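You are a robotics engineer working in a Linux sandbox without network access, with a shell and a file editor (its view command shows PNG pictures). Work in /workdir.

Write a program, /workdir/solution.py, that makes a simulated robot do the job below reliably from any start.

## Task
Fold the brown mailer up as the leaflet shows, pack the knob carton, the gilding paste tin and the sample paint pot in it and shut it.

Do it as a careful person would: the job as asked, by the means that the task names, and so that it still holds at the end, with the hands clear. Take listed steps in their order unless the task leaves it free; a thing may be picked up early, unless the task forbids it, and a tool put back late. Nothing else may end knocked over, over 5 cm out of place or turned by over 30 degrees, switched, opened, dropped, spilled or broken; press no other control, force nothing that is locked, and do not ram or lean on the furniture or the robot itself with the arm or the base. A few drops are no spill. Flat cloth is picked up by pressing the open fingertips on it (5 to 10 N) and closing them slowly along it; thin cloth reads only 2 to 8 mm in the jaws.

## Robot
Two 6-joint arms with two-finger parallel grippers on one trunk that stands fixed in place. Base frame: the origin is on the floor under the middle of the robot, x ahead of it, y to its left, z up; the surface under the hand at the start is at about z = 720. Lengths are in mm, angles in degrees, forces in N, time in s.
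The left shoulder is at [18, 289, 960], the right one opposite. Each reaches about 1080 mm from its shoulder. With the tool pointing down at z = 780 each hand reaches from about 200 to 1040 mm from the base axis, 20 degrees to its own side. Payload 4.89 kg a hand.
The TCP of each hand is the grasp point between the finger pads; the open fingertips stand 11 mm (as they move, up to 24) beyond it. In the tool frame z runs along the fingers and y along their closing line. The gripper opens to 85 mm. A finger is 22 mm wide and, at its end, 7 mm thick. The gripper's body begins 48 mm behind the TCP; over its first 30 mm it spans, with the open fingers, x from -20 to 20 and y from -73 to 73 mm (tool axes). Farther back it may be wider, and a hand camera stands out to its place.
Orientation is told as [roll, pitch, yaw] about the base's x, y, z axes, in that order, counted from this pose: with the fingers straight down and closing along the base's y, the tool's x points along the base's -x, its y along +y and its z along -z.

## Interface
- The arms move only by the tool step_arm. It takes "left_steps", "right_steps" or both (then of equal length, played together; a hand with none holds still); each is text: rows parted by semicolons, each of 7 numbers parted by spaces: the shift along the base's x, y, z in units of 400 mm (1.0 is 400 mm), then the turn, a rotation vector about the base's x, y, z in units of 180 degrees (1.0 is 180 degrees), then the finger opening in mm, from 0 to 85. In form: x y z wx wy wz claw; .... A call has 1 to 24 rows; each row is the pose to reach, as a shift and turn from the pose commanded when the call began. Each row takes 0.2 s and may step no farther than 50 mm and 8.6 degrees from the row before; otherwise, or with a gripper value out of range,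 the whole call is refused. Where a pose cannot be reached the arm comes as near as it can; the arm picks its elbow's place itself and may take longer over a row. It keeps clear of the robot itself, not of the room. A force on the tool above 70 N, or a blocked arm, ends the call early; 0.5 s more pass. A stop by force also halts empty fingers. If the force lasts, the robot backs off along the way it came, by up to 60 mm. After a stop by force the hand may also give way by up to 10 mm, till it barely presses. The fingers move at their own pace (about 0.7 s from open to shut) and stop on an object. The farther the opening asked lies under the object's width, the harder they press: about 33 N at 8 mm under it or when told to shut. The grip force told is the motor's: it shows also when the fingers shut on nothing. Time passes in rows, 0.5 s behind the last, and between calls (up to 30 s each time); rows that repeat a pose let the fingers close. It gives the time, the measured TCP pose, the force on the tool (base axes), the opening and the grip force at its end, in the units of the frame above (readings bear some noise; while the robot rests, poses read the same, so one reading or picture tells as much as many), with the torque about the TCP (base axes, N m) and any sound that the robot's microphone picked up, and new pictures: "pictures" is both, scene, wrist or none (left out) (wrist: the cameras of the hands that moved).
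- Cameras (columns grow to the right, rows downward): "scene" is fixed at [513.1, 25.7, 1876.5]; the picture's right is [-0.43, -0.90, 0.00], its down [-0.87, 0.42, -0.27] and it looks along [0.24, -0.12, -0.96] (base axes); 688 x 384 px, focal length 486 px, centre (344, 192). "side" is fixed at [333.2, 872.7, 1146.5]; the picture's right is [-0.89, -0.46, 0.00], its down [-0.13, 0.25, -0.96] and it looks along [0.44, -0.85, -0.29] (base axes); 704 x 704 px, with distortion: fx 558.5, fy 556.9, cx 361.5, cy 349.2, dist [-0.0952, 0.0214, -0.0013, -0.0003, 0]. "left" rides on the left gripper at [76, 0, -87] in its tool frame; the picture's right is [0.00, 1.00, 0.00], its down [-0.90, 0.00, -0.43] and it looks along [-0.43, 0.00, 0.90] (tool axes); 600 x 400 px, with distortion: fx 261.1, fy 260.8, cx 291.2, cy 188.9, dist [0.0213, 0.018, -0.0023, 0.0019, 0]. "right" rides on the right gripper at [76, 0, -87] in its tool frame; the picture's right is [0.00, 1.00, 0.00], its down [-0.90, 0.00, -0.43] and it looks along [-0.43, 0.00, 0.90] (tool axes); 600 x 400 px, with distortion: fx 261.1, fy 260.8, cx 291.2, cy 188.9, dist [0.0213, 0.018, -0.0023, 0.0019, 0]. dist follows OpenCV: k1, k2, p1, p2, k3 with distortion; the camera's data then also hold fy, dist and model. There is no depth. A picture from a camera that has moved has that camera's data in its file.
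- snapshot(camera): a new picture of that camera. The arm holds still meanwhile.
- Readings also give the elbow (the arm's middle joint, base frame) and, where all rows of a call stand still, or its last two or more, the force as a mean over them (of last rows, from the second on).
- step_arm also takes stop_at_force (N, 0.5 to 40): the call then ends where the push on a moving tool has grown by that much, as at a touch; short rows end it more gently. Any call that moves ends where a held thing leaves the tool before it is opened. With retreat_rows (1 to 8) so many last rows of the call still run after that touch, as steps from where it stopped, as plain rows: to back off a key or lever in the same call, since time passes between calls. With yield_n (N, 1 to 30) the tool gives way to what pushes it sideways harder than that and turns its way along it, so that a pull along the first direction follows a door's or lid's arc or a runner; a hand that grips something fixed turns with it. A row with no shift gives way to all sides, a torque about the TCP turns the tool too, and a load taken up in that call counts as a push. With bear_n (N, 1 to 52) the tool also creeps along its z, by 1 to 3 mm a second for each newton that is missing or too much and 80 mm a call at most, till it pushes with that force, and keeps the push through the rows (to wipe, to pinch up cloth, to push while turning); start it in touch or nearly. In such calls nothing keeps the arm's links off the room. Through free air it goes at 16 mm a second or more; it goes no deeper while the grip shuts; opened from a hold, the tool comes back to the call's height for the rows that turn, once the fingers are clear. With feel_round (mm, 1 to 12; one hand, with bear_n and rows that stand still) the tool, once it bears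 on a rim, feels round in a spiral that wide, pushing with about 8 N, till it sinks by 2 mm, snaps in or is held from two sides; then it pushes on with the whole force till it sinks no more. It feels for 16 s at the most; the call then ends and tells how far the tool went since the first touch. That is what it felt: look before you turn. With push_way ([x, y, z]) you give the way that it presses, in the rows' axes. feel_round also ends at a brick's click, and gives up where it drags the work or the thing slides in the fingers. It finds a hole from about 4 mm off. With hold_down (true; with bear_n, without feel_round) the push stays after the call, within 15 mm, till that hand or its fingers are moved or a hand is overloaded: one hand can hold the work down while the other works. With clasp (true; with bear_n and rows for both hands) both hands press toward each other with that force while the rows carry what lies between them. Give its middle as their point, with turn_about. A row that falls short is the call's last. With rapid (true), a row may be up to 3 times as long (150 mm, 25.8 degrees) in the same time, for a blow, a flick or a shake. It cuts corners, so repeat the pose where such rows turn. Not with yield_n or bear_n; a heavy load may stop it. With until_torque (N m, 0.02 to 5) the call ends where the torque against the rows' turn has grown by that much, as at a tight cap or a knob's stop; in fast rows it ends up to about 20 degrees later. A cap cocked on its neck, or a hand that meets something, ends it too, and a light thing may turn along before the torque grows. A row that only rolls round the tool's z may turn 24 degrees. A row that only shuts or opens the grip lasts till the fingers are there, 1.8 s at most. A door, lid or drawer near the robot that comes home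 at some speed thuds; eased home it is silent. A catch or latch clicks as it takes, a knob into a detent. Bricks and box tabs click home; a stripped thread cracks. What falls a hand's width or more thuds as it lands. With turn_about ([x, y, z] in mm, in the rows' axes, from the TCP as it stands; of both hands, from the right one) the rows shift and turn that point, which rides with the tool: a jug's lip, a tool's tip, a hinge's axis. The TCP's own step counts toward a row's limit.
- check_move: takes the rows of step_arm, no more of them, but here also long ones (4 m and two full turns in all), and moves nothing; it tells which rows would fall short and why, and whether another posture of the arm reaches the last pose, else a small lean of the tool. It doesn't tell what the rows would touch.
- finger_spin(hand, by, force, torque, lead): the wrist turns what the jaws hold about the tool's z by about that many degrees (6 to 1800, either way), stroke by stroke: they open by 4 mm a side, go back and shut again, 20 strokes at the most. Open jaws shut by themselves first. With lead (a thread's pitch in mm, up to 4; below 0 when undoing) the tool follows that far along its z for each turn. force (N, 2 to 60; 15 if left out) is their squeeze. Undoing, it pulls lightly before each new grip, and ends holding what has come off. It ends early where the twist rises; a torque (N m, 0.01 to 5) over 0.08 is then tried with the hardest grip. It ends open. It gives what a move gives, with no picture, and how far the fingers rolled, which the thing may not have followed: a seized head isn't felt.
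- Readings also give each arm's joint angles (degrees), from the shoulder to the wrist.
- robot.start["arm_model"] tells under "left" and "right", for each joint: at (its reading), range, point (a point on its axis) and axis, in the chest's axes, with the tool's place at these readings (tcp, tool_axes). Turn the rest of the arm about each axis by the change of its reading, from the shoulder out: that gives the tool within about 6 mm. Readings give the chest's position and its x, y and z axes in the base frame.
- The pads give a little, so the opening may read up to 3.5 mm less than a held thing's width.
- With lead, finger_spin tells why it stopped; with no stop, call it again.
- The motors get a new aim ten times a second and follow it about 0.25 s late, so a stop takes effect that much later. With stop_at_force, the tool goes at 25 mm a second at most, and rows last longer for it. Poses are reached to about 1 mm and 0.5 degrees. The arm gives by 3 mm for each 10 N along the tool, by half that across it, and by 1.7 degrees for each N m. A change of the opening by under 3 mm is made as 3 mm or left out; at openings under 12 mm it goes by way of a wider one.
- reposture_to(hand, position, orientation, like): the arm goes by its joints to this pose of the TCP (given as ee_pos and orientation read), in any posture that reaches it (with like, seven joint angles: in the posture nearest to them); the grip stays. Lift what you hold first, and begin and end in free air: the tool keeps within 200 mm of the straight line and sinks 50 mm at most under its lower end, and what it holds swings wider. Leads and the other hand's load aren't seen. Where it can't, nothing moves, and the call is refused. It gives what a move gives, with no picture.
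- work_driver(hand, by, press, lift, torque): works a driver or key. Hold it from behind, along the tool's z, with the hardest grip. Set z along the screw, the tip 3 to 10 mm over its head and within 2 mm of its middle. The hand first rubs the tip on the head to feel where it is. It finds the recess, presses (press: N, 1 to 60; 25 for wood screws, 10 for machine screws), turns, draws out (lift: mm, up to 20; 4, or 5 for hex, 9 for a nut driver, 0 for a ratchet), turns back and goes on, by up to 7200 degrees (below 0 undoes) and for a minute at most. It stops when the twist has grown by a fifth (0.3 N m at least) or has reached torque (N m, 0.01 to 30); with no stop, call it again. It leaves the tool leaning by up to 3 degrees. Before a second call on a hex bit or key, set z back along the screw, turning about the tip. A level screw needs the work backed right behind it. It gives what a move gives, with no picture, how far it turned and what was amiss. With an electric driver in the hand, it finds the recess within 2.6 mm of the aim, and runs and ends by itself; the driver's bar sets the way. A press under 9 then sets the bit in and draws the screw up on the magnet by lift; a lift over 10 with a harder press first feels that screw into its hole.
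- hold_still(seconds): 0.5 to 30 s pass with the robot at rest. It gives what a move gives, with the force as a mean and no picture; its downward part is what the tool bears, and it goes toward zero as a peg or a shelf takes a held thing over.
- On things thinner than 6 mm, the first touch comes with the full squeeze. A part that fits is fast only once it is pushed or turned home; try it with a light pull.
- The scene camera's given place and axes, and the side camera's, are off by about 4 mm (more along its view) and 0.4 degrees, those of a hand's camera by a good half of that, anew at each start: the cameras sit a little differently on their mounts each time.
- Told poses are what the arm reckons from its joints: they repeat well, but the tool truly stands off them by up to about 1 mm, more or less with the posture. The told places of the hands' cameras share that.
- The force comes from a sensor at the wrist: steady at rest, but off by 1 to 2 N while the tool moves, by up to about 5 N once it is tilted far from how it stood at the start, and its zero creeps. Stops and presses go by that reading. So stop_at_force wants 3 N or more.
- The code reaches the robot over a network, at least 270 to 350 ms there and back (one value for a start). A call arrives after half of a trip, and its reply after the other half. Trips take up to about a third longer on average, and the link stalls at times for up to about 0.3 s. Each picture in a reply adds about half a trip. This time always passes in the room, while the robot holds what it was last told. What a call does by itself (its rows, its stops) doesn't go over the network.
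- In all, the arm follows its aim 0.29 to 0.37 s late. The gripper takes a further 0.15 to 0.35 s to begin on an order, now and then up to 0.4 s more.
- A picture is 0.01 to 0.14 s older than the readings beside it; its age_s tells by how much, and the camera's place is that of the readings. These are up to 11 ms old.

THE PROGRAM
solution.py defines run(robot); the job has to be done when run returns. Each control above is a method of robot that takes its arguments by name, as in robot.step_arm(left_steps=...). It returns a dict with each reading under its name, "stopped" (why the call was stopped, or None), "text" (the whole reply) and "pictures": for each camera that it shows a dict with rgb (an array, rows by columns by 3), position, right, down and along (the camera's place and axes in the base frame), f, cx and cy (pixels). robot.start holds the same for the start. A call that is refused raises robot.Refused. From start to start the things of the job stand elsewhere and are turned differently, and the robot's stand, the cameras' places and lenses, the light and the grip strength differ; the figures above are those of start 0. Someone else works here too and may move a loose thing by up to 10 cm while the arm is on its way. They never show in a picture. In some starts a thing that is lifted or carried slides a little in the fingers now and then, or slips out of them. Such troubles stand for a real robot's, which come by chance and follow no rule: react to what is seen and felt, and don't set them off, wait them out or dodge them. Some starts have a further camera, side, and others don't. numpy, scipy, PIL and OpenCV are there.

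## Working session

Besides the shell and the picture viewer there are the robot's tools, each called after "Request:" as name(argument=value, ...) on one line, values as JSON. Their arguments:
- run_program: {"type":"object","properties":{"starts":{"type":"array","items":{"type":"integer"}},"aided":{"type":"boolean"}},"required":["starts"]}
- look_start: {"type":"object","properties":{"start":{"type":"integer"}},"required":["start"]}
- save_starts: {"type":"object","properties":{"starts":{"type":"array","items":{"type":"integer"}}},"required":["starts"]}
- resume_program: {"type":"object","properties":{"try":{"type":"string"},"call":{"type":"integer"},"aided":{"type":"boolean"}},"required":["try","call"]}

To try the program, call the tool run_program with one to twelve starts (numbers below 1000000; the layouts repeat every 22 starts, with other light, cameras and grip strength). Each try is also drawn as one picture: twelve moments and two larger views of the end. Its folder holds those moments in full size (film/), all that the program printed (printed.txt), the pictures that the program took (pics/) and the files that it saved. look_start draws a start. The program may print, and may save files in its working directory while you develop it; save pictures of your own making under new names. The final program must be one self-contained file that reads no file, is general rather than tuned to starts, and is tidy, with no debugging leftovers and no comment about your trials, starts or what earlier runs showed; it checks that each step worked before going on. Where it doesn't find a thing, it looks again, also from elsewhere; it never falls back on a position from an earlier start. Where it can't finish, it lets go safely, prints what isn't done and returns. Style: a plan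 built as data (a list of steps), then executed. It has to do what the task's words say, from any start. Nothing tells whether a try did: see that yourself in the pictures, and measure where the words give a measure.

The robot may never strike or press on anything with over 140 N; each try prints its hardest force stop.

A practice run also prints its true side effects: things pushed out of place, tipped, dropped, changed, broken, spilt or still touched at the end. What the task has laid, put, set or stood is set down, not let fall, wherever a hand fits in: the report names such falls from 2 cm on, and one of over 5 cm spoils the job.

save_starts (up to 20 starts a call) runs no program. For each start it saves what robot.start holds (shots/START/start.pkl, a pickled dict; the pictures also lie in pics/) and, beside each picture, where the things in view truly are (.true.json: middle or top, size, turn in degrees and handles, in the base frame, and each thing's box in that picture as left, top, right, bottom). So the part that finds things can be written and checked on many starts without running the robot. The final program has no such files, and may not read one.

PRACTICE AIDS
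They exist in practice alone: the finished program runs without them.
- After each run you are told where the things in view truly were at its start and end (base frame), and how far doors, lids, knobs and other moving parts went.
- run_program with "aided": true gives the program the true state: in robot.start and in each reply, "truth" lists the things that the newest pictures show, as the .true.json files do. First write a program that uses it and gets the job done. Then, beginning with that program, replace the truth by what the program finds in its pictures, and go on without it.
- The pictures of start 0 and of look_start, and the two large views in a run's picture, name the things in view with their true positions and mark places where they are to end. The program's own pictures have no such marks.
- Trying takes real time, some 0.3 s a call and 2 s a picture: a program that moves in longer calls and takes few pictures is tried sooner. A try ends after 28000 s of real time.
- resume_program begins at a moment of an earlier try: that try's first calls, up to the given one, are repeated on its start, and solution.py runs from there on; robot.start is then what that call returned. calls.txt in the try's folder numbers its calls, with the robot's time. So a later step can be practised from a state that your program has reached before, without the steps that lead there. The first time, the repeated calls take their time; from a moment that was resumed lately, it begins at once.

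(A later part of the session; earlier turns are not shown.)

```bash
cd /workdir && cat src/a_model.py src/b_vision.py
```

```text
"""Fold the brown mailer as its leaflet shows, pack the three goods in it and shut it.

Lengths are in mm, angles in degrees, forces in N. Most places are told in the mailer's own
frame: u runs across it (to the robot's right once it lies square), v towards the lid, z up
from the table. A side is -1 (left) or +1 (right).
"""
import re
from collections import namedtuple
from functools import partial

import cv2
import numpy as np
from scipy.ndimage import map_coordinates, uniform_filter1d
from scipy.spatial.transform import Rotation

TABLE = 720.0
UP = np.array([0.0, 0.0, 1.0])
LEFT, RIGHT = -1, 1
HAND = {LEFT: "left", RIGHT: "right"}


class Setback(Exception):
    """A step did not go as it should."""


def require(condition, complaint):
    if not condition:
        raise Setback(complaint)


# ---------------------------------------------------------------- geometry

def sind(angle):
    return np.sin(np.radians(angle))


def cosd(angle):
    return np.cos(np.radians(angle))


def unit(vector):
    return np.asarray(vector, float) / np.linalg.norm(vector)


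def heading(azimuth):
    return np.array([cosd(azimuth), sind(azimuth), 0.0])


def wrap(angle, period=360):
    return (angle + period / 2) % period - period / 2


def turn(axis, angle):
    return cv2.Rodrigues(unit(axis) * np.radians(angle))[0]


# ---------------------------------------------------------------- the mailer

CARD = 3.0
Panel = namedtuple("Panel", "parent hinge azimuth outline")


def mirrored(outline):
    return [(-u, v) for u, v in reversed(outline)]


def symmetric(outline):
    return outline + mirrored(outline)


def cut_blank():
    """The panels of the flat blank: each with a point on its crease and the way it points."""
    panels = {
        "base": Panel(None, (0, 0), 0, symmetric([(93.3, -56.5), (93.3, 56.5)])),
        "front wall": Panel("base", (0, -56.5), -90, symmetric([(90, -114), (90, -56.5)])),
        "back wall": Panel("base", (0, 56.5), 90, symmetric([(90, 56.5), (90, 114.7)])),
        "lid": Panel("back wall", (0, 114.7), 90, symmetric([(81.7, 114.7), (81.7, 224.4)])),
        "tuck": Panel("lid", (0, 224.4), 90,
                      symmetric([(76.5, 224.4), (76.5, 260), (72, 270.6), (61.5, 275)])),
    }
    ear = [(90, 59.5), (139, 59.5), (141, 61.5), (141, 97.5), (117, 110.5), (90, 112)]
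    right_half = [
        ("front ear", "front wall", 90, [(u, -v) for u, v in reversed(ear)]),
        ("back ear", "back wall", 90, ear),
        ("outer wall", "base", 93.3, [(93.3, -58), (151.3, -58), (151.3, 58), (93.3, 58)]),
        ("wall top", "outer wall", 151.3, [(151.3, -54), (158, -54), (158, 54), (151.3, 54)]),
        ("inner wall", "wall top", 158, [(158, -54), (213.5, -51), (213.5, 51), (158, 54)]),
        ("wing", "lid", 81.7, [(81.7, 116), (100, 123), (115, 138), (127, 158), (130, 170),
                               (130, 199), (88, 214), (81.7, 220)]),
    ]
    for side, hand in HAND.items():
        for name, parent, crease, outline in right_half:
            panels[f"{hand} {name}"] = Panel(
                parent if parent in panels else f"{hand} {parent}", (side * crease, 0),
                90 - 90 * side, outline if side > 0 else mirrored(outline))
    return panels


def rim_points(outline, spacing=5.0):
    """Points along an anticlockwise outline, each with the outward direction there."""
    points, normals = [], []
    for start, end in zip(outline, outline[1:] + outline[:1]):
        edge = np.subtract(end, start)
        count = max(1, round(np.linalg.norm(edge) / spacing))
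        points += [start + edge * (k + 0.5) / count for k in range(count)]
        normals += [unit([edge[1], -edge[0]])] * count
    return np.array(points), np.array(normals)


PANELS = cut_blank()
RIMS = {name: rim_points(panel.outline) for name, panel in PANELS.items()}


class Mailer:
    """Where the mailer lies, and how far each crease is folded."""

    def __init__(self, x, y, yaw, folds=None):
        self.origin = np.array([x, y, TABLE])
        self.yaw = wrap(yaw)
        self.axes = turn(UP, yaw)
        self.folds = dict.fromkeys(list(PANELS)[1:], 0.0) | (folds or {})

    def changed(self, shift=(0, 0), spin=0, folds=None):
        return Mailer(*(self.origin[:2] + shift), self.yaw + spin, self.folds | (folds or {}))

    def point(self, u, v, z=0):
        return self.origin + self.axes @ (u, v, z)

    def local(self, point):
        return (point - self.origin) @ self.axes

    def placements(self):
        """For each panel, the rotation and shift that take its flat middle plane to the room."""
        placed = {"base": (self.axes, self.origin + UP * CARD / 2)}
        for name, angle in self.folds.items():
            panel = PANELS[name]
            axes, shift = placed[panel.parent]
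            fold = turn(heading(panel.azimuth - 90), angle)
            hinge = np.array([*panel.hinge, 0])
            placed[name] = (axes @ fold, shift + axes @ (hinge - fold @ hinge))
        return placed

    def faces(self):
        """The corners of each panel, on both of its faces."""
        return [np.vstack([np.array(PANELS[name].outline) @ axes[:, :2].T + shift + axes[:, 2] * z
                           for z in (-CARD / 2, CARD / 2)])
                for name, (axes, shift) in self.placements().items()]

    def rims(self):
        """Rim points of all panels, with the outward direction and the panel's normal."""
        parts = [(RIMS[name][0] @ axes[:, :2].T + shift, RIMS[name][1] @ axes[:, :2].T,
                  np.tile(axes[:, 2], (len(RIMS[name][0]), 1)))
                 for name, (axes, shift) in self.placements().items()]
        return [np.vstack(part) for part in zip(*parts)]


# ---------------------------------------------------------------- seeing the mailer

CARD_WARMTH = 0.33  # log(red / blue) of the card, over that of the grey table
BENCH = ((400, 900), (-650, 420))  # the part of the table that is searched, in x and y


def finger_mask(opening):
    """The part of a hand camera's picture that the fingers take up."""
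    right = [(36 + 1.25 * opening, 198), (58 + 1.6 * opening, 248), (320, 362 - 0.5 * opening),
             (320, 420)]
    return np.int32(symmetric(right)) + (292, 0)


class View:
    """One picture, freed of distortion, with its colours judged against the table's."""

    def __init__(self, picture, opening=None):
        self.lens = np.array([[picture["f"], 0, picture["cx"]],
                              [0, picture.get("fy", picture["f"]), picture["cy"]], [0, 0, 1]])
        self.told_position = np.array(picture["position"], float)
        self.told_axes = np.array([picture[key] for key in ("right", "down", "along")], float)
        self.remount(np.zeros(6))
        distortion = np.array(picture.get("dist", [0] * 5), float)
        rgb = np.asarray(picture["rgb"], np.float32)
        self.rgb = cv2.undistort(rgb, self.lens, distortion)
        clear = cv2.undistort(np.ones(rgb.shape[:2], np.float32), self.lens, distortion)
        if opening is not None:
            cv2.fillPoly(clear, [finger_mask(opening)], 0)
        self.clear = clear > 0.99
        self.colour = np.log(cv2.GaussianBlur(self.rgb, (0, 0), 0.8) + 4)
        self.colour -= self.table_colour()
        warmth = self.colour[..., 0] - self.colour[..., 2]
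        greyish = (warmth > -0.2) & (self.colour.mean(axis=2) > np.log(0.38))
        card = np.clip((warmth - 0.55 * CARD_WARMTH) / 0.1, -1, 1)
        self.card = (card * self.clear * ((card > 0) | greyish)).astype(np.float32)
        self.cloth = (self.clear & (warmth < -0.35)).astype(np.float32)

    def remount(self, error):
        """Correct the camera's told place by a shift and a turn in its own axes."""
        self.position = self.told_position + error[:3] @ self.told_axes
        self.axes = cv2.Rodrigues(np.radians(error[3:]))[0] @ self.told_axes

    def project(self, points):
        seen = (points - self.position) @ self.axes.T @ self.lens.T
        return seen[..., :2] / np.maximum(seen[..., 2:], 1.0)

    def cast(self, points, z):
        """Where the lines of sight through the points meet the level z."""
        rays = points - self.position
        return self.position + rays * (z - self.position[2]) / np.minimum(rays[:, 2:], -20)

    @staticmethod
    def sample(image, pixels):
        """The image between its pixels; zero outside it."""
        where = [pixels[..., 1], pixels[..., 0]]
        if image.ndim == 2:
            return map_coordinates(image, where, order=1, output=np.float32)
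        return np.stack([map_coordinates(image[..., k], where, order=1) for k in range(3)], -1)

    def table_colour(self):
        """The log colour of the table: the least warm of the large, lit areas on the bench."""
        pixels = self.project(grid(*BENCH, 6, TABLE)).reshape(-1, 2)
        colours = self.sample(self.colour, pixels[self.sample(self.clear, pixels) > 0.99])
        require(len(colours) > 100, "the table is not in view")
        light = colours.mean(axis=1)
        colours = colours[light > np.percentile(light, 80) - 0.45]
        warmth = colours[:, 0] - colours[:, 2]
        levels = np.arange(-0.4, 1.2, 0.01)
        votes = (np.abs(warmth - levels[:, None]) < 0.03).sum(axis=1)
        level = levels[np.argmax(votes > 0.45 * votes.max())]
        return np.median(colours[np.abs(warmth - level - 0.03) < 0.06], axis=0)

    def silhouette(self, mailer):
        mask = np.zeros(self.card.shape, np.uint8)
        for corners in mailer.faces():
            pixels = np.clip(self.project(corners), -5000, 5000)
            cv2.fillConvexPoly(mask, cv2.convexHull(np.int32(pixels * 16)), 1, shift=4)
        return mask

    def agreement(self, mailer):
        """Card-coloured pixels that the mailer would cover, less table-coloured ones."""
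        return cv2.mean(self.card * self.silhouette(mailer))[0] * self.card.size

    def outline(self, mailer):
        """The rim points in the picture, moved out by the card's thickness, and their normals."""
        points, outward, normal = mailer.rims()
        pixels = self.project(points)
        across = (self.project(points + np.cross(normal, outward)) - pixels)[:, ::-1] * (1, -1)
        across /= np.linalg.norm(across, axis=1, keepdims=True) + 1e-9
        across *= np.sign(((self.project(points + outward) - pixels) * across).sum(1))[:, None]
        thickness = np.abs(((self.project(points + normal * CARD / 2) - pixels) * across).sum(1))
        return pixels + across * thickness[:, None], across

    def edges(self, mailer, span):
        """Search across the mailer's expected silhouette for the step from card to table.

        Gives the rim points that found one, where, their normals, and how many were tried.
        """
        pixels, across = self.outline(mailer)
        mask = self.silhouette(mailer)
        tried = np.ones(len(pixels), bool)
        for distance in (2.5, 6):
            tried &= self.sample(mask, pixels + across * distance) < 0.3
        for distance in (-4, 4):
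            tried &= np.abs(self.sample(self.card, pixels + across * distance)) > 0.05
        index = np.flatnonzero(tried)
        pixels, across = pixels[index, None], across[index, None]
        offsets = np.arange(-span - 3, span + 3.1, 0.5)
        profile = self.sample(self.card, pixels + across * offsets[:, None])
        profile = uniform_filter1d(profile, 5, axis=1)
        step = np.minimum(profile[:, :-12], 1) - profile[:, 12:]
        sharp = profile[:, 4:-8] - profile[:, 8:-4]
        best = np.argmax(step + 0.5 * sharp - 0.3 * np.abs(offsets[6:-6]) / span, axis=1)
        pixels = pixels + across * offsets[6:-6][best][:, None, None]
        colours = self.sample(self.rgb, pixels + across * np.arange(-4, 4.1, 0.5)[:, None])
        inside, outside = colours[:, :2].mean(1), colours[:, -2:].mean(1)
        share = np.einsum("nkc,nc->nk", colours - outside[:, None], inside - outside)
        share = np.clip(share / (((inside - outside) ** 2).sum(1)[:, None] + 1), 0, 1)
        found = pixels[:, 0] + across[:, 0] * (share[:, 2:-2].sum(1) * 0.5 - 3.25)[:, None]
        good = step[np.arange(len(best)), best] > 1.3
        return index[good], found[good], across[good, 0], len(index)


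def grid(xs, ys, pitch, z):
    x, y = np.meshgrid(np.arange(*xs, pitch), np.arange(*ys, pitch), indexing="ij")
    return np.dstack([x, y, np.full(x.shape, z)])


def search_place(views, mailer, spins, pitch=4):
    """The place and turn in which the mailer best covers what is card-coloured."""
    places = grid((150, 1250), (-800, 700), pitch, TABLE + CARD)
    seen = np.array([view.sample(view.card, view.project(places)) for view in views])
    evidence = (seen.sum(0) / np.maximum((seen != 0).sum(0), 1)).astype(np.float32)
    half, best = 300 // pitch, (-np.inf, None)
    for spin in spins:
        shape = np.zeros((2 * half + 1,) * 2, np.float32)
        for corners in mailer.changed(spin=spin).faces():
            corners = views[0].cast(corners, TABLE + CARD) - mailer.origin
            outline = np.int32((corners[:, 1::-1] / pitch + half) * 16)
            cv2.fillConvexPoly(shape, cv2.convexHull(outline), 1, shift=4)
        template = 2 * shape - cv2.dilate(shape, np.ones((13, 13), np.uint8))
        scores = cv2.matchTemplate(evidence, template, cv2.TM_CCORR)
        row, column = np.unravel_index(scores.argmax(), scores.shape)
        if scores.max() > best[0]:
            shift = places[row + half, column + half] - mailer.origin
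            best = (scores.max(), mailer.changed(shift[:2], spin))
    return best[1]


def search_folds(view, mailer, names):
    """Try each doubtful crease at all angles and keep the one that explains the picture."""
    for name in [*names] * 2:
        trials = [mailer] + [mailer.changed(folds={name: angle}) for angle in range(0, 101, 5)]
        mailer = max(trials, key=lambda trial: view.agreement(trial) + 60 * (trial is mailer))
    return mailer


def fit_mailer(views, mailer, loose=(), mount=None, spans=(14, 8, 4, 2, 2)):
    """Fit the mailer's place and its loose creases to the edges in the views.

    With a mount error given, that is fitted as well. Gives the mailer, the mount error and the
    share of the expected silhouette that was found where the fit puts it.
    """
    def trial(x):
        for view in views if mount is not None else ():
            view.remount(x[-6:])
        return mailer.changed(x[:2], x[2], {name: mailer.folds[name] + change
                                            for name, change in zip(loose, x[3:])})

    def misses(x):
        moved = trial(x)
        return np.concatenate([((view.outline(moved)[0][index] - found) * across).sum(1)
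                               for view, (index, found, across, _) in zip(views, edges)])

    spread = [30, 30, 10] + [4] * len(loose) + ([] if mount is None else [1] * 3 + [0.1] * 3)
    stiffness = 1 / np.array(spread, float) ** 2
    x = np.r_[np.zeros(3 + len(loose)), [] if mount is None else mount]
    for span in spans:
        edges = [view.edges(trial(x), span) for view in views]
        miss = misses(x)
        slopes = np.column_stack([(misses(x + 0.05 * e) - miss) / 0.05 for e in np.eye(len(x))])
        change = np.zeros(len(x))
        for _ in range(6):
            weighted = slopes.T / (1 + ((miss + slopes @ change) / (0.3 * span)) ** 2)
            change = -np.linalg.solve(weighted @ slopes + np.diag(stiffness),
                                      weighted @ miss + stiffness * x)
        x = x + change
    share = (np.abs(misses(x)) < 1.6).sum() / max(sum(edge[3] for edge in edges), 40)
    return trial(x), x[-6:], share


# ---------------------------------------------------------------- seeing the goods

Top = namedtuple("Top", "width length height dark")  # a round top has no length
Sighting = namedtuple("Sighting", "score place azimuth")


def top_outline(top):
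    if top.length is None:
        return [top.width / 2 * heading(azimuth)[:2] for azimuth in range(0, 360, 6)]
    return symmetric([(top.length / 2, -top.width / 2), (top.length / 2, top.width / 2)])


def find_top(view, top, floor, middle, radius, pitch):
    """The best match near middle for a good's top: by its outline, and a little by its tone."""
    half = int(40 / pitch)
    places = grid(*[(c - radius - 40, c + radius + 40) for c in middle[:2]], pitch,
                  TABLE + floor + top.height)
    pixels = view.project(places)
    colour = view.sample(view.colour, pixels)
    dx, dy = np.gradient(cv2.GaussianBlur(colour, (0, 0), 0.8), axis=(0, 1))
    strength = (dx * dx + dy * dy).sum(2) + 0.05 ** 2
    clear = cv2.erode(view.sample(view.clear, pixels), np.ones((5, 5))) > 0.99
    tone = np.clip((colour[..., 2] - np.log(0.55)) / 0.2, -1, 1) * (-1 if top.dark else 1)
    features = np.dstack([(dx * dx - dy * dy).sum(2) / strength, 2 * (dx * dy).sum(2) / strength,
                          tone, np.sqrt(strength)]) * clear[..., None]
    points, normals = rim_points(top_outline(top), pitch)
    best = None
    for azimuth in np.arange(0, 180, 2 * pitch) if top.length else [0]:
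        axes = turn(UP, azimuth)[:2, :2]
        nx, ny = (normals @ axes.T).T
        template = np.zeros((2 * half + 1, 2 * half + 1, 4), np.float32)
        for channel, scale, weight in ((0, 1, nx * nx - ny * ny), (1, 1, 2 * nx * ny),
                                       (2, 0.8, 0.15), (3, 1, 0.3)):
            cells = np.rint(scale * points @ axes.T / pitch + half).astype(int)
            np.add.at(template, (*cells.T, channel), weight / len(points))
        scores = cv2.matchTemplate(features.astype(np.float32), template, cv2.TM_CCORR)
        row, column = np.unravel_index(scores.argmax(), scores.shape)
        if best is None or scores.max() > best.score:
            best = Sighting(scores.max(), places[row + half, column + half] - top.height * UP, azimuth)
    return best
```

```bash
cd /workdir && cat src/c_arms.py src/d_job.py src/e_place.py
```

```text
# ---------------------------------------------------------------- moving the hands

Pose = namedtuple("Pose", "position axes opening", defaults=(None, None, None))
STAY = Pose()
FINGERS_DOWN = np.diag([-1.0, 1.0, -1.0])
REACH = 23.5  # from the TCP to the shut fingertips


def reach(opening):
    return np.interp(opening, [0, 15, 30, 45, 60, 70, 85], [REACH, 23.8, 23.1, 21.4, 18.6, 16.1, 11])


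def tilted(azimuth, angle, camera):
    """Tool axes: fingers down, the camera on the given side, the wrist then leant to azimuth."""
    x = heading(camera)
    return turn(heading(azimuth + 90), angle) @ np.column_stack([x, np.cross(-UP, x), -UP])


def upright(camera=-90):
    return tilted(0, 0, camera)


def pitched(angle):
    """The turn that leans the wrist towards the front of the mailer."""
    return turn((1, 0, 0), angle)


def aim(point, axes, opening=None, tip=(0, 0, REACH)):
    """The pose that puts a point of the tool, usually the shut fingertips, on the given point."""
    return Pose(np.asarray(point, float) - axes @ tip, axes, opening)


def shifted(pose, shift):
    return pose._replace(position=pose.position + shift)


def lean_and_spin(side, axes):
    """An orientation as a lean and a spin about the vertical that stays in the wrist's range."""
    lean = np.cross(-UP, axes[:, 2])
    lean *= np.arctan2(np.linalg.norm(lean), -axes[2, 2]) / (np.linalg.norm(lean) + 1e-12)
    spun = cv2.Rodrigues(-lean)[0] @ axes @ FINGERS_DOWN
    spin = np.degrees(np.arctan2(spun[1, 0], spun[0, 0]))
    return np.r_[np.degrees(lean[:2]), wrap(spin - 35 * side) + 35 * side]


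def orientation(lean_x, lean_y, spin):
    lean = cv2.Rodrigues(np.radians([lean_x, lean_y, 0.0]))[0]
    return lean @ turn(UP, spin) @ FINGERS_DOWN


class Arms:
    """The two hands. Poses and forces are told in `frame`, a Mailer; speeds in mm a row."""

    def __init__(self, robot, frame):
        self.robot, self.frame, self.reply = robot, frame, robot.start
        self.aims = {side: self.measured(side, min(self.width(side), 85)) for side in HAND}
        self.pushes = {}
        self.clicks = 0

    def reading(self, side, name):
        return np.array(self.reply[f"{HAND[side]}_{name}"], float)

    def measured(self, side, opening):
        axes = Rotation.from_euler("xyz", self.reading(side, "orientation"), degrees=True)
        return Pose(self.reading(side, "ee_pos"), axes.as_matrix() @ FINGERS_DOWN, opening)

    def width(self, side):
        return float(self.reading(side, "gripper_width"))

    def force(self, side):
        return self.reading(side, "contact_force") @ self.frame.axes

    def local(self, pose):
        return Pose(self.frame.local(pose.position), self.frame.axes.T @ pose.axes, pose.opening)

    def pose(self, side):
        return self.local(self.aims[side])

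    def lag(self, side):
        return np.linalg.norm(self.reading(side, "ee_pos") - self.aims[side].position)

    def take_stock(self, side):
        """Count further moves from where the hand really is."""
        self.aims[side] = self.measured(side, self.aims[side].opening)

    def rows(self, side, path, speed):
        position, axes, opening = self.aims[side]
        start, rows = np.r_[position, lean_and_spin(side, axes)], []
        for pose in path:
            end = start.copy()
            if pose.position is not None:
                end[:3] = self.frame.point(*pose.position)
            if pose.axes is not None:
                end[3:] = lean_and_spin(side, self.frame.axes @ pose.axes)
            if pose.opening is not None:
                opening = pose.opening
            way = end - start
            angle = np.linalg.norm(way[3:5]) + abs(way[5])
            count = int(np.ceil(max(np.linalg.norm(way[:3]) / speed, angle / 8.4, 1) - 1e-6))
            rows += [Pose(row[:3], orientation(*row[3:]), opening)
                     for row in np.linspace(start, end, count + 1)[1:]]
            start = end
        return rows

    def as_text(self, side, rows):
        position, axes, _ = self.aims[side]
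        numbers = [[*(row.position - position) / 400,
                    *Rotation.from_matrix(row.axes @ axes.T).as_rotvec() / np.pi, row.opening]
                   for row in rows]
        return "; ".join(" ".join(f"{number:.5f}" for number in row) for row in numbers)

    def move(self, paths, speed=40, carrying=False, **options):
        """Lead each hand through its poses. Tells whether a touch that was asked for ended it."""
        rows = {side: self.rows(side, path, speed) for side, path in paths.items()}
        count = max(map(len, rows.values()))
        for first in range(0, count, 24):
            part = {side: (own + own[-1:] * count)[first:min(first + 24, count)]
                    for side, own in rows.items()}
            steps = {f"{HAND[side]}_steps": self.as_text(side, part[side]) for side in part}
            self.reply = self.robot.step_arm(**steps, **options)
            self.clicks += "click" in str(self.reply.get("heard"))
            self.aims.update({side: own[-1] for side, own in part.items()})
            stopped = self.reply["stopped"]
            short = "bear_n" not in options and max(map(self.lag, part)) > 30
            if stopped or short or "bear_n" in options:
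                for side in part:
                    self.take_stock(side)
            if stopped and "held thing left" in stopped:
                require(not carrying, "the load slipped out of the fingers")
                done = first + int(re.search(r"\d+", stopped + "1")[0])
                rest = {side: list(map(self.local, own[done:] or own[-1:]))
                        for side, own in rows.items()}
                return self.move(rest, speed, **options)
            if stopped or short:
                require(stopped, "a hand fell short of its way")
                require("stop_at_force" in options, f"a hand was stopped: {stopped}")
                return True
        return False

    def travel(self, paths, speed=40):
        """Move to poses in free air, and make up for what earlier pushes have left over."""
        self.move(paths, speed)
        ends = {side: self.pose(side) for side in paths}
        astray = {side: [ends[side]] for side in paths if self.lag(side) > 2}
        for side in paths:
            if self.lag(side) > 0.9:
                self.take_stock(side)
        if astray:
            self.move(astray, speed)

    def touch(self, side, pose, force=3):
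        return self.move({side: [pose]}, 3, stop_at_force=force)

    def grip(self, side, opening):
        self.move({side: [Pose(opening=opening)]})
        return self.width(side)

    def bear(self, side, force, way=-UP):
        """Push on what the hand touches, and keep the push while the other hand works."""
        self.pushes[side] = unit(way)
        self.move({side: [STAY] * 5}, bear_n=force, hold_down=True,
                  push_way=[float(part) for part in self.frame.axes @ unit(way)])

    def hold_down(self, side, u, v, axes, force, brace=(0, 0), height=70, thickness=CARD):
        """Pin something to the table. The push slants to make up for the give of the arm."""
        spot = np.array([u, v, thickness])
        clearance = 7 + 11 * np.hypot(*axes[:2, 2])
        self.travel({side: [aim(spot - axes[:, 2] * height, axes, 0),
                            aim(spot + clearance * UP, axes)]})
        require(self.touch(side, aim((u, v, -3), axes), 4), "nothing under the holding hand")
        self.bear(side, force, np.array([0.02 + 0.1 * side, -0.26, -1]) + (*brace, 0))

    def back_off(self, side, distance=70):
        """End a push, if there is one, and draw the hand back along its fingers."""
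        position, axes, _ = self.pose(side)
        position = position - 20 * self.pushes.pop(side, np.zeros(3))
        self.move({side: [Pose(position), Pose(position - distance * axes[:, 2])]}, 20)
        self.take_stock(side)

    def view(self, camera, reply=None):
        """What a camera shows now, or showed in an earlier reply."""
        reply = reply or self.robot.snapshot(camera=camera)
        return View(reply["pictures"][camera], self.reply.get(f"{camera}_gripper_width"))


# ---------------------------------------------------------------- keeping track

STATION = Mailer(540, 0, -90)  # where both hands work well on the mailer
FROM_ABOVE = [Pose(place, upright(), 0) for place in ((0, -20, 250), (70, -50, 290), (-70, -50, 290))]
GOOD_FIT = 0.7


def parked(side):
    return Pose(np.array([side * 260, -40, 170]), upright(), 0)


class Job:
    """The arms, and what is known of the mailer and of the right hand's camera."""

    def __init__(self, robot):
        self.arms = Arms(robot, STATION)
        self.mailer = STATION
        self.mount = np.zeros(6)

    def park(self, *sides):
        """Take the hands up, out to their sides and round the lid to the front."""
        paths = {}
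        for side in sides or HAND:
            u, v, z = self.arms.pose(side).position
            paths[side] = [Pose((u, v, max(z, 160))), Pose((side * 260, v, max(z, 160))),
                           parked(side)]
        self.arms.travel(paths)

    def view_from(self, pose):
        self.arms.travel({RIGHT: [pose]})
        view = self.arms.view("right")
        view.remount(self.mount)
        return view

    def explain(self, view, mailer, expected):
        """The state of the mailer that fits the view best, and how well it does."""
        trials = [search_folds(view, start, expected)
                  for start in (mailer.changed(folds=expected), mailer)]
        mailer = max(trials, key=view.agreement)
        loose = [name for name, angle in mailer.folds.items()
                 if angle > 8 or name in expected or (name == "lid" and angle != 0)]
        mailer, _, share = fit_mailer([view], mailer, loose)
        return share, mailer

    def look(self, expected=None, lookouts=FROM_ABOVE):
        """Measure the mailer afresh; the expected creases may stand at any angle."""
        expected = expected or {}
        self.park()
        for lookout in lookouts:
            view = self.view_from(lookout)
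            share, mailer = self.explain(view, self.mailer, expected)
            if share < GOOD_FIT:
                moved = search_place([view], self.mailer.changed(folds=expected), range(-40, 41, 4))
                share, mailer = self.explain(view, moved.changed(folds=self.mailer.folds), expected)
            if share >= GOOD_FIT:
                self.mailer = self.arms.frame = mailer
                break
        self.arms.travel({RIGHT: [parked(RIGHT)]})
        require(share >= GOOD_FIT, "the mailer cannot be made out")
        return view


# ---------------------------------------------------------------- laying the blank square

PIVOT = (0, 45)  # the middle of the flat blank's weight
# Pairs of edge points, each with the way to push there, that turn the blank anticlockwise.
COUPLES = [(((185, -52.5), 90), ((-185, 52.5), -90)),
           (((76.5, 243), 180), ((-141, -80), 0)),
           (((70, -114), 90), ((-109, 206.5), -70))]


def find_blank(job):
    """Find the flat blank anywhere on the bench, then measure it from above."""
    if job.mailer is STATION:
        views = [job.arms.view(name, job.arms.robot.start) for name in ("scene", "right", "left")]
        job.mailer = search_place(views, STATION, range(0, 360, 4))
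    job.arms.frame = STATION
    job.arms.travel({LEFT: [shifted(parked(LEFT), (-40, 0, 60))]})
    for offset in ((0, -30, 330), (80, -120, 360), (-60, -60, 290)):
        middle = STATION.local(job.mailer.point(*PIVOT))
        view = job.view_from(Pose(middle + offset, upright(), 0))
        mailer, _, share = fit_mailer([view], job.mailer, mount=job.mount)
        if share < GOOD_FIT:
            found = search_place([view, job.arms.view("scene")], job.mailer, range(0, 360, 4))
            mailer, _, share = fit_mailer([view], found, mount=job.mount)
        if share >= GOOD_FIT:
            job.mailer = mailer
            return view
    raise Setback("the blank is not to be seen")


def cloth_on(mailer, view):
    """If a cloth lies over the blank's edge, a spot on it that is clear of the blank."""
    points, outward, _ = mailer.rims()
    covered = view.sample(view.cloth, view.project(points + 3 * outward)) > 0.5
    if covered.sum() < 2:
        return None
    middle = points[covered].mean(axis=0)
    spots = np.array([middle + radius * heading(azimuth)
                      for radius in (22, 30, 40) for azimuth in range(0, 360, 15)])
    spots = spots[[np.linalg.norm(points - spot, axis=1).min() > 19 for spot in spots]]
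    depth = view.sample(cv2.GaussianBlur(view.cloth, (0, 0), 5), view.project(spots + 10 * UP))
    return spots[np.argmax(depth - 0.01 * np.linalg.norm(spots - middle, axis=1))]


def misplacement(mailer):
    """How far the blank has to be shifted, and turned, to lie at the station."""
    return (STATION.point(*PIVOT) - mailer.point(*PIVOT)) @ STATION.axes, wrap(-90 - mailer.yaw)


def drag_blank(arms, mailer, shift, cloth):
    """Pull the blank along under the shut fingertips, which slip a little on it.

    A cloth that lies on it is pinned meanwhile, so that it stays where it is.
    """
    side = RIGHT if cloth is None else LEFT
    if cloth is not None:
        arms.hold_down(RIGHT, *STATION.local(cloth)[:2], tilted(-60, 25, -90), 15, thickness=45)
    start = STATION.local(mailer.point(0, 30, CARD)) + 12 * unit(shift)
    arms.travel({side: [aim(start + 80 * UP, upright(), 0), aim(start + 8 * UP, upright())]})
    require(arms.touch(side, aim(start - 5 * UP, upright())), "no card under the hand")
    pressed = shifted(arms.pose(side), -UP * (6 if cloth is None else 14))
    arms.move({side: [pressed, shifted(pressed, shift / 0.72), STAY]}, 20)
    arms.back_off(side)
    if cloth is not None:
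        arms.back_off(RIGHT, 150)


def turn_blank(arms, mailer, angle):
    """Turn the blank about its middle, pushing on two cut edges, as far as the hands can."""
    choices = []
    for couple in COUPLES:
        couple = [((np.sign(angle) * u, v), way if angle > 0 else 180 - way)
                  for (u, v), way in couple]
        couple.sort(key=lambda push: -mailer.point(*push[0])[1])
        x, y, _ = mailer.point(*couple[0][0]) - mailer.point(*couple[1][0])
        skew = np.degrees(np.arctan2(-x, y))
        part = np.clip(skew + angle, -55, 55) - skew
        if abs(skew) <= 55:
            choices.append((abs(angle - part) + 0.01 * max(abs(skew), abs(skew + part)), part, couple))
    _, part, couple = min(choices, key=lambda choice: choice[0])

    def paths(*moments):
        """Each moment: the turn so far, the fingertips' gap to the edges, and their height."""
        poses = {side: [] for side in HAND}
        for side, (spot, way) in zip(HAND, couple):
            camera = way + 180 * round((180 - mailer.yaw - part / 2 - way) / 180)
            for spin, gap, height in moments:
                tip = (*spot, levels[side] + height) - (11 + gap) * heading(way) - (*PIVOT, 0)
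                poses[side].append(aim(turn(UP, spin) @ tip + (*PIVOT, 0), upright(camera + spin), 0))
        return poses

    arms.frame, levels = mailer, dict.fromkeys(HAND, 0)
    arms.travel(paths((0, 14, 90), (0, 14, 8)))
    for side, (low,) in paths((0, 14, -5)).items():
        require(arms.touch(side, low), "no table under the hand")
        levels[side] = arms.pose(side).position[2] - REACH
        require(levels[side] < 6, "something is in the way")
    spins = np.linspace(0, part, int(abs(part) / 4) + 2)
    arms.move(paths((0, 14, 0.6), (0, 0, 0.6)), 4)
    arms.move(paths(*[(spin, 0, 0.6) for spin in spins], (part, 0, 0.6)), 14)
    arms.travel(paths((part, 5, 3), (part, 10, 130)))


def lay_square(job):
    for _ in range(10):
        view = find_blank(job)
        shift, angle = misplacement(job.mailer)
        if np.linalg.norm(shift) > (40 if abs(angle) > 4 else 25):
            drag_blank(job.arms, job.mailer, shift, cloth_on(job.mailer, view))
            job.mailer = job.mailer.changed((STATION.axes @ shift)[:2])
        elif abs(angle) > 4:
            turn_blank(job.arms, job.mailer, angle)
        else:
            job.arms.frame = job.mailer
            return
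    raise Setback("the blank does not come square")


def calibrate(job):
    """See the blank from three sides: what does not agree is the error of the camera's mount."""
    require(job.arms.frame is job.mailer is not STATION, "the blank does not lie square")
    views = [job.view_from(pose) for pose in (Pose((0, 10, 300), upright(-90), 0),
                                              Pose((0, 50, 260), upright(90), 0),
                                              Pose((20, 30, 220), upright(0), 0))]
    mailer, mount, share = fit_mailer(views, job.mailer, mount=job.mount)
    require(share >= GOOD_FIT, "the views of the blank do not agree")
    job.mailer, job.arms.frame, job.mount = mailer, mailer, mount
```

```bash
cd /workdir && cat src/f_fold.py
```

```text
# ---------------------------------------------------------------- folding the tray

FLAP = ("outer wall", "wall top", "inner wall")


def both(side, angle, *names):
    return {f"{HAND[side]} {name}": angle for name in names}


def at_edge(hinge, azimuth, radius, angle, lean, above=0):
    """The fingertips' leading edge at a panel that points to azimuth and is raised by angle."""
    raised = turn(heading(azimuth - 90), angle)
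    point = np.array([*hinge, CARD / 2]) + raised @ (radius * heading(azimuth) + above * UP)
    return aim(point, tilted(azimuth, lean, azimuth), 0, (-11, 0, REACH))


def pry(arms, side, hinge, azimuth, length, angle, force):
    """Lift a flat panel by its cut edge: the fingertips press on that, and friction takes it up."""
    def edge(angle, beyond, above):
        return at_edge(hinge, azimuth, length + beyond, angle, 2, above)

    outward = heading(azimuth)
    arms.travel({side: [edge(0, 8, 70), edge(0, 8, 6)]})
    zero = arms.force(side)
    require(arms.touch(side, edge(0, 8, -5)), "no table under the hand")
    level = (arms.pose(side).position - edge(0, 8, -1.1).position) * UP
    bite = force / 3.5
    for _ in range(4):
        arms.move({side: [shifted(edge(0, -bite, -1), level), STAY, STAY]}, 4)
        lack = force - (arms.force(side) - zero) @ outward
        if abs(lack) < 2.5:
            break
        bite += np.clip(lack / 3, -3, 4)
    offset = level - outward * (bite - force / 3)
    arms.move({side: [shifted(edge(a, -force / 3, -1), offset) for a in range(5, angle + 1, 5)]}, 4)
    arms.travel({side: [shifted(edge(angle, 15, 0), offset)]}, 10)


def swing(hinge, azimuth, length, angles, leans, overlap):
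    """Poses in which the fingertips, a little way under a panel, push it up through the angles."""
    poses = []
    for angle in angles:
        lean = np.interp(angle, *leans)
        slant = min(angle + lean, 90)
        pose = at_edge(hinge, azimuth, length - overlap * sind(slant), angle, lean,
                       -CARD / 2 - overlap * cosd(slant))
        lowest = min((pose.position + pose.axes @ (x, 0, REACH))[2] for x in (-11, 11))
        poses.append(shifted(pose, max(0, 3 - lowest) * UP))
    return poses


def fold_front_wall(job):
    arms, wall, leans = job.arms, ((25, -56.5), -90), ((30, 70), (0, 45))
    arms.hold_down(LEFT, 0, 30, tilted(160, 30, -90), 45, brace=(0, -0.2))
    if job.mailer.folds["front wall"] < 12:
        pry(arms, RIGHT, *wall, 57.5, 45, 22)
    else:
        arms.travel({RIGHT: [at_edge(*wall, 75, 0, 0, 90)]})
    push = swing(*wall, 57.5, [15, 25, 40, 55, 70, 85, 100, 115, 133, 133], leans, 10)
    arms.move({RIGHT: [at_edge(*wall, 69.5, 0, 0, 4), *push]}, 12)
    arms.travel({RIGHT: [*swing(*wall, 57.5, [110, 90, 70, 60], leans, 10),
                         aim((40, -110, 110), upright())]}, 25)
    job.park(RIGHT)
    arms.back_off(LEFT)


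def start_back_crease(job):
    """The back wall has no free edge: pin it, and tip the base up by the front wall instead."""
    def tipped(angle, opening=None):
        axes = tilted(90, 0.6 * angle, 0)
        return aim((40, 56.5 - 113 * cosd(angle), CARD / 2 + 113 * sind(angle)), axes, opening,
                   (0, 0, 38))

    arms = job.arms
    arms.hold_down(LEFT, -55, 90, tilted(140, 30, 180), 25)
    arms.travel({RIGHT: [shifted(tipped(0, 85), 70 * UP), tipped(0)]})
    require(arms.grip(RIGHT, 0) > 1, "the front wall is not between the fingers")
    arms.move({RIGHT: [tipped(angle) for angle in (10, 20, 30, 40, 50, 60, 70, 70, 55, 40)]}, 15)
    arms.back_off(LEFT, 150)
    arms.move({RIGHT: [tipped(angle) for angle in (30, 20, 10, 0)],
               LEFT: [aim((-220, 0, 150), tilted(180, 40, -90))]}, 15)
    arms.grip(RIGHT, 60)
    arms.back_off(RIGHT)


def hold_flap(arms, side):
    arms.hold_down(side, side * 132, 0, tilted(90 - 90 * side, 38, -90), 25)


def fold_back_wall(job):
    """Push the lid over from behind, which folds the crease below it."""
    def behind(angle):
        gap = CARD / 2 + 11 * sind(angle) + max(37 * cosd(angle), -5 * cosd(angle))
        return aim((108, 56.5 + 128 * cosd(angle) + gap * sind(angle),
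                    max(12, CARD / 2 + 128 * sind(angle) - gap * cosd(angle))), axes)

    arms, axes = job.arms, tilted(0, 45, -90)
    hold_flap(arms, LEFT)
    arms.travel({RIGHT: [aim((200, 130, 130), axes, 0), aim((155, 180, 14), axes)]}, 25)
    arms.move({RIGHT: [behind(a) for a in (15, 25, 35, 45, 60, 75, 90, 105, 120, 130, 139, 139)]}, 25)
    arms.travel({RIGHT: [*map(behind, (120, 100, 80, 60)), aim((200, 130, 110), axes)]}, 30)
    arms.back_off(LEFT)


# Fingertip paths round the ears of one side: u, v, z, and the wrist's lean along u and v.
BACK_EAR = [(185, 100, 80, 45, 0), (128, 95, 16, 45, 0), (130, 60, 16, 42, -8),
            (122, 35, 16, 35, -15), (100, 20, 14, 15, -22), (75, 22, 14, 5, -22),
            (60, 32, 14, 0, -20), (56, 39, 14, 0, -15), (72, 20, 14, 0, -15),
            (65, -5, 90, 0, -12), (128, -60, 100, 0, 0)]
FRONT_EAR = [(140, -110, 90, 15, -10), (128, -95, 14, 15, -10), (130, -60, 14, 25, -10),
             (122, -35, 16, 32, 0), (100, -20, 15, 25, 8), (75, -22, 14, 12, 10),
             (60, -32, 14, 0, 10), (56, -39, 14, 0, 8), (72, -20, 14, 0, 0), (65, -5, 90, 0, 0)]


def fold_ears(job, side):
    arms = job.arms
    hold_flap(arms, -side)
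    for name, path in (("back ear", BACK_EAR), ("front ear", FRONT_EAR)):
        if job.mailer.folds[f"{HAND[side]} {name}"] < 65:
            poses = [aim((side * u, v, z),
                         tilted(np.degrees(np.arctan2(lv, side * lu)), np.hypot(lu, lv), -90), 0)
                     for u, v, z, lu, lv in path]
            arms.travel({side: poses[:2]})
            arms.move({side: poses[2:8]}, 14)
            arms.travel({side: poses[8:]}, 25)
    arms.back_off(-side)


def caging(side, outer, inner, along, opening):
    """The fingers round the inner wall of a side flap, so far along it from its crease.

    Outer and inner wall rise at the given angles, and the latter lies on the lower finger.
    """
    def rising(angle):
        return np.array([side * cosd(angle), 0, sind(angle)])

    tip = (side * 93.3, 0, CARD / 2) + 64.7 * rising(outer) + along * rising(inner)
    return aim(tip + 4 * rising(inner - 90), tilted(0, side * (90 - max(inner, 40)), -90), opening,
               (0, -side * opening / 2, reach(opening)))


def raise_flap(job, side):
    """Lift the long side flap off the table and crease it at the base."""
    arms, azimuth = job.arms, 90 - 90 * side
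    outer, top, inner = (job.mailer.folds[name] for name in both(side, 0, *FLAP))
    arms.hold_down(-side, -side * 20, 0, tilted(azimuth + 180, 9, -90), 40,
                   brace=(side * 0.15, 0), height=100)
    inner += outer + top
    if inner < 12:
        pry(arms, side, (side * 154.6, 0), azimuth, 58.9, 55, 17)
        outer, inner = 0, 23
    beside, inner = caging(side, outer, inner - 11, 68, 40), max(inner, 40)
    arms.travel({side: [shifted(beside, 70 * UP), beside]})
    arms.move({side: [caging(side, outer, inner, 16, opening) for opening in (40, 30, 20, 9, 9, 9)]}, 10)
    arms.move({side: [caging(side, angle, np.interp(angle, [outer, 90], [inner, 90]), 16, 9)
                      for angle in np.linspace(outer, 99, 12)] + [STAY] * 2}, 12)
    arms.travel({side: [caging(side, 80, 85, 16, 9), caging(side, 60, 75, 16, 30),
                        caging(side, 50, 70, 100, 30)]}, 20)
    arms.back_off(-side, 100)


def hold_ears(arms, side):
    """Stand front and back wall upright by pressing down on the tops of their ears.

    Gives the pose in which the fingers just rest there.
    """
    def on_ears(wall):
        slant, lean = wall - 50, np.interp(wall, [72, 88], [0, 10])
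        opening = min(85, 2 * (52 - 61.5 * sind(slant)))
        v = (56.5 - 54.5 * sind(slant)) * sind(lean) / max(np.tan(np.radians(slant)), 0.3)
        u = np.interp(wall, [62, 82], [95, 88])
        return aim((side * u, v, CARD / 2 + 54.5 * cosd(slant)),
                   tilted(-90, lean, 90 - 90 * side), opening, (0, 0, reach(opening)))

    start = on_ears(55)
    arms.travel({side: [shifted(start, 90 * UP)._replace(opening=85), Pose(start.position + 14 * UP)]})
    zero = arms.force(side)
    path = [on_ears(wall) for wall in (55, 55, 58, 62, 66, 70, 74, 78, 82, 86, 90, 92, 92)]
    arms.move({side: [shifted(pose, -2 * UP) for pose in path for _ in range(2)]
               + [shifted(path[-1], -16 * UP), STAY]}, 4)
    require((arms.force(side) - zero)[2] > 20, "the fingers slipped off the ears")
    return path[-1]


def over_wall(u, z, opening, pitch=15):
    return aim((u, 0, z), pitched(pitch) @ upright(), opening)


def hold_wall(arms, side):
    """Hold the tray down by its finished side wall."""
    arms.travel({side: [over_wall(side * 90, 100, 36), over_wall(side * 90, 24, 36)]})
    require(5 < arms.grip(side, 0) < 16, "the side wall is not between the fingers")
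    arms.bear(side, 25)


def release_wall(arms, side):
    arms.pushes.pop(side)
    arms.grip(side, 36)


# The fingertips' leading edge on its way under a raised flap: u, z, and the wrist's lean outwards.
UNDER_FLAP = [(200, 18, 26), (185, 28, 34), (160, 36, 42), (135, 44, 45), (112, 51, 40), (96, 52, 30)]
# The inner fingertip's u, v and z, the opening, and the wrist's lean outwards and to the front.
CREASE = [(107, 0, 52, 0, 25, 15), (103, 0, 68, 0, 18, 15), (100, 0, 75, 0, 10, 15),
          (89, 0, 73, 0, 3, 15), (86, 0, 68, 0, 0, 15), (83, 0, 62, 0, 0, 15), (82, 0, 58, 0, 0, 15),
          (78, 0, 62, 0, 0, 15), (68, 10, 69, 0, 0, 26), (58, 25, 70, 50, 0, 38)]
ROLL = [(50, 25, 60, 52, 0, 38), (50, 25, 50, 52, 0, 38), (54, 25, 40, 48, 0, 38),
        (62, 25, 31, 38, 0, 38)]
CLOSE = [(70, 25, 28, 28, 0, 38), (78, 25, 29, 20, 0, 38), (85, 25, 30, 10, 0, 38)]


def roll_wall(job, side):
    """Roll the flap over the ears, pinch it, and stroke it down until its tabs click in."""
    def under_flap(u, z, lean):
        azimuth = 90 - 90 * side
        return aim((side * u, 0, z), pitched(15 * (u < 120)) @ tilted(azimuth, lean, azimuth), 0,
                   (-11, 0, REACH))

    def astride(u, v, z, opening, lean, pitch):
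        return aim((side * u, v, z), pitched(pitch) @ tilted(0, side * lean, -90), opening,
                   (0, side * opening / 2, reach(opening)))

    def stepwise(rows):
        arms.move({side: [pose for row in rows for pose in (astride(*row), STAY, STAY)]}, 8)

    def press_ears(depth):
        if side == LEFT:
            arms.move({RIGHT: [shifted(on_ears, -depth * UP), STAY]}, 4)

    arms, clicks = job.arms, job.arms.clicks
    on_ears = (hold_ears if side == LEFT else hold_wall)(arms, -side)
    arms.travel({side: [under_flap(230, 90, 18), under_flap(*UNDER_FLAP[0])]})
    arms.move({side: [under_flap(*row) for row in UNDER_FLAP]}, 14)
    arms.move({side: [astride(*row) for row in CREASE] + [STAY] * 3}, 8)
    press_ears(-2)
    stepwise(ROLL)
    press_ears(10)
    stepwise(CLOSE)
    require(5 < arms.grip(side, 0) < 16, "the inner wall has not come down")
    press_ears(5)
    for depth in (18, 5, 4):
        if arms.clicks == clicks:
            arms.move({side: [shifted(arms.pose(side), -depth * UP), STAY]}, 3)
    arms.grip(side, 40)
    arms.travel({side: [over_wall(side * 90, 85, 40, 25), over_wall(side * 90, 75, 0, 12),
                        STAY, STAY, over_wall(side * 90, 70, 0, 12)]})
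    arms.move({side: [over_wall(side * 90, 50, 0, 12), STAY]}, 4)
    arms.back_off(side, 50)
    press_ears(-10)
    if side == RIGHT:
        release_wall(arms, LEFT)
    arms.back_off(-side)
    require(arms.clicks > clicks, "the tabs have not clicked in")
    job.mailer = job.mailer.changed(folds=both(side, 90, *FLAP, "front ear", "back ear"))
```

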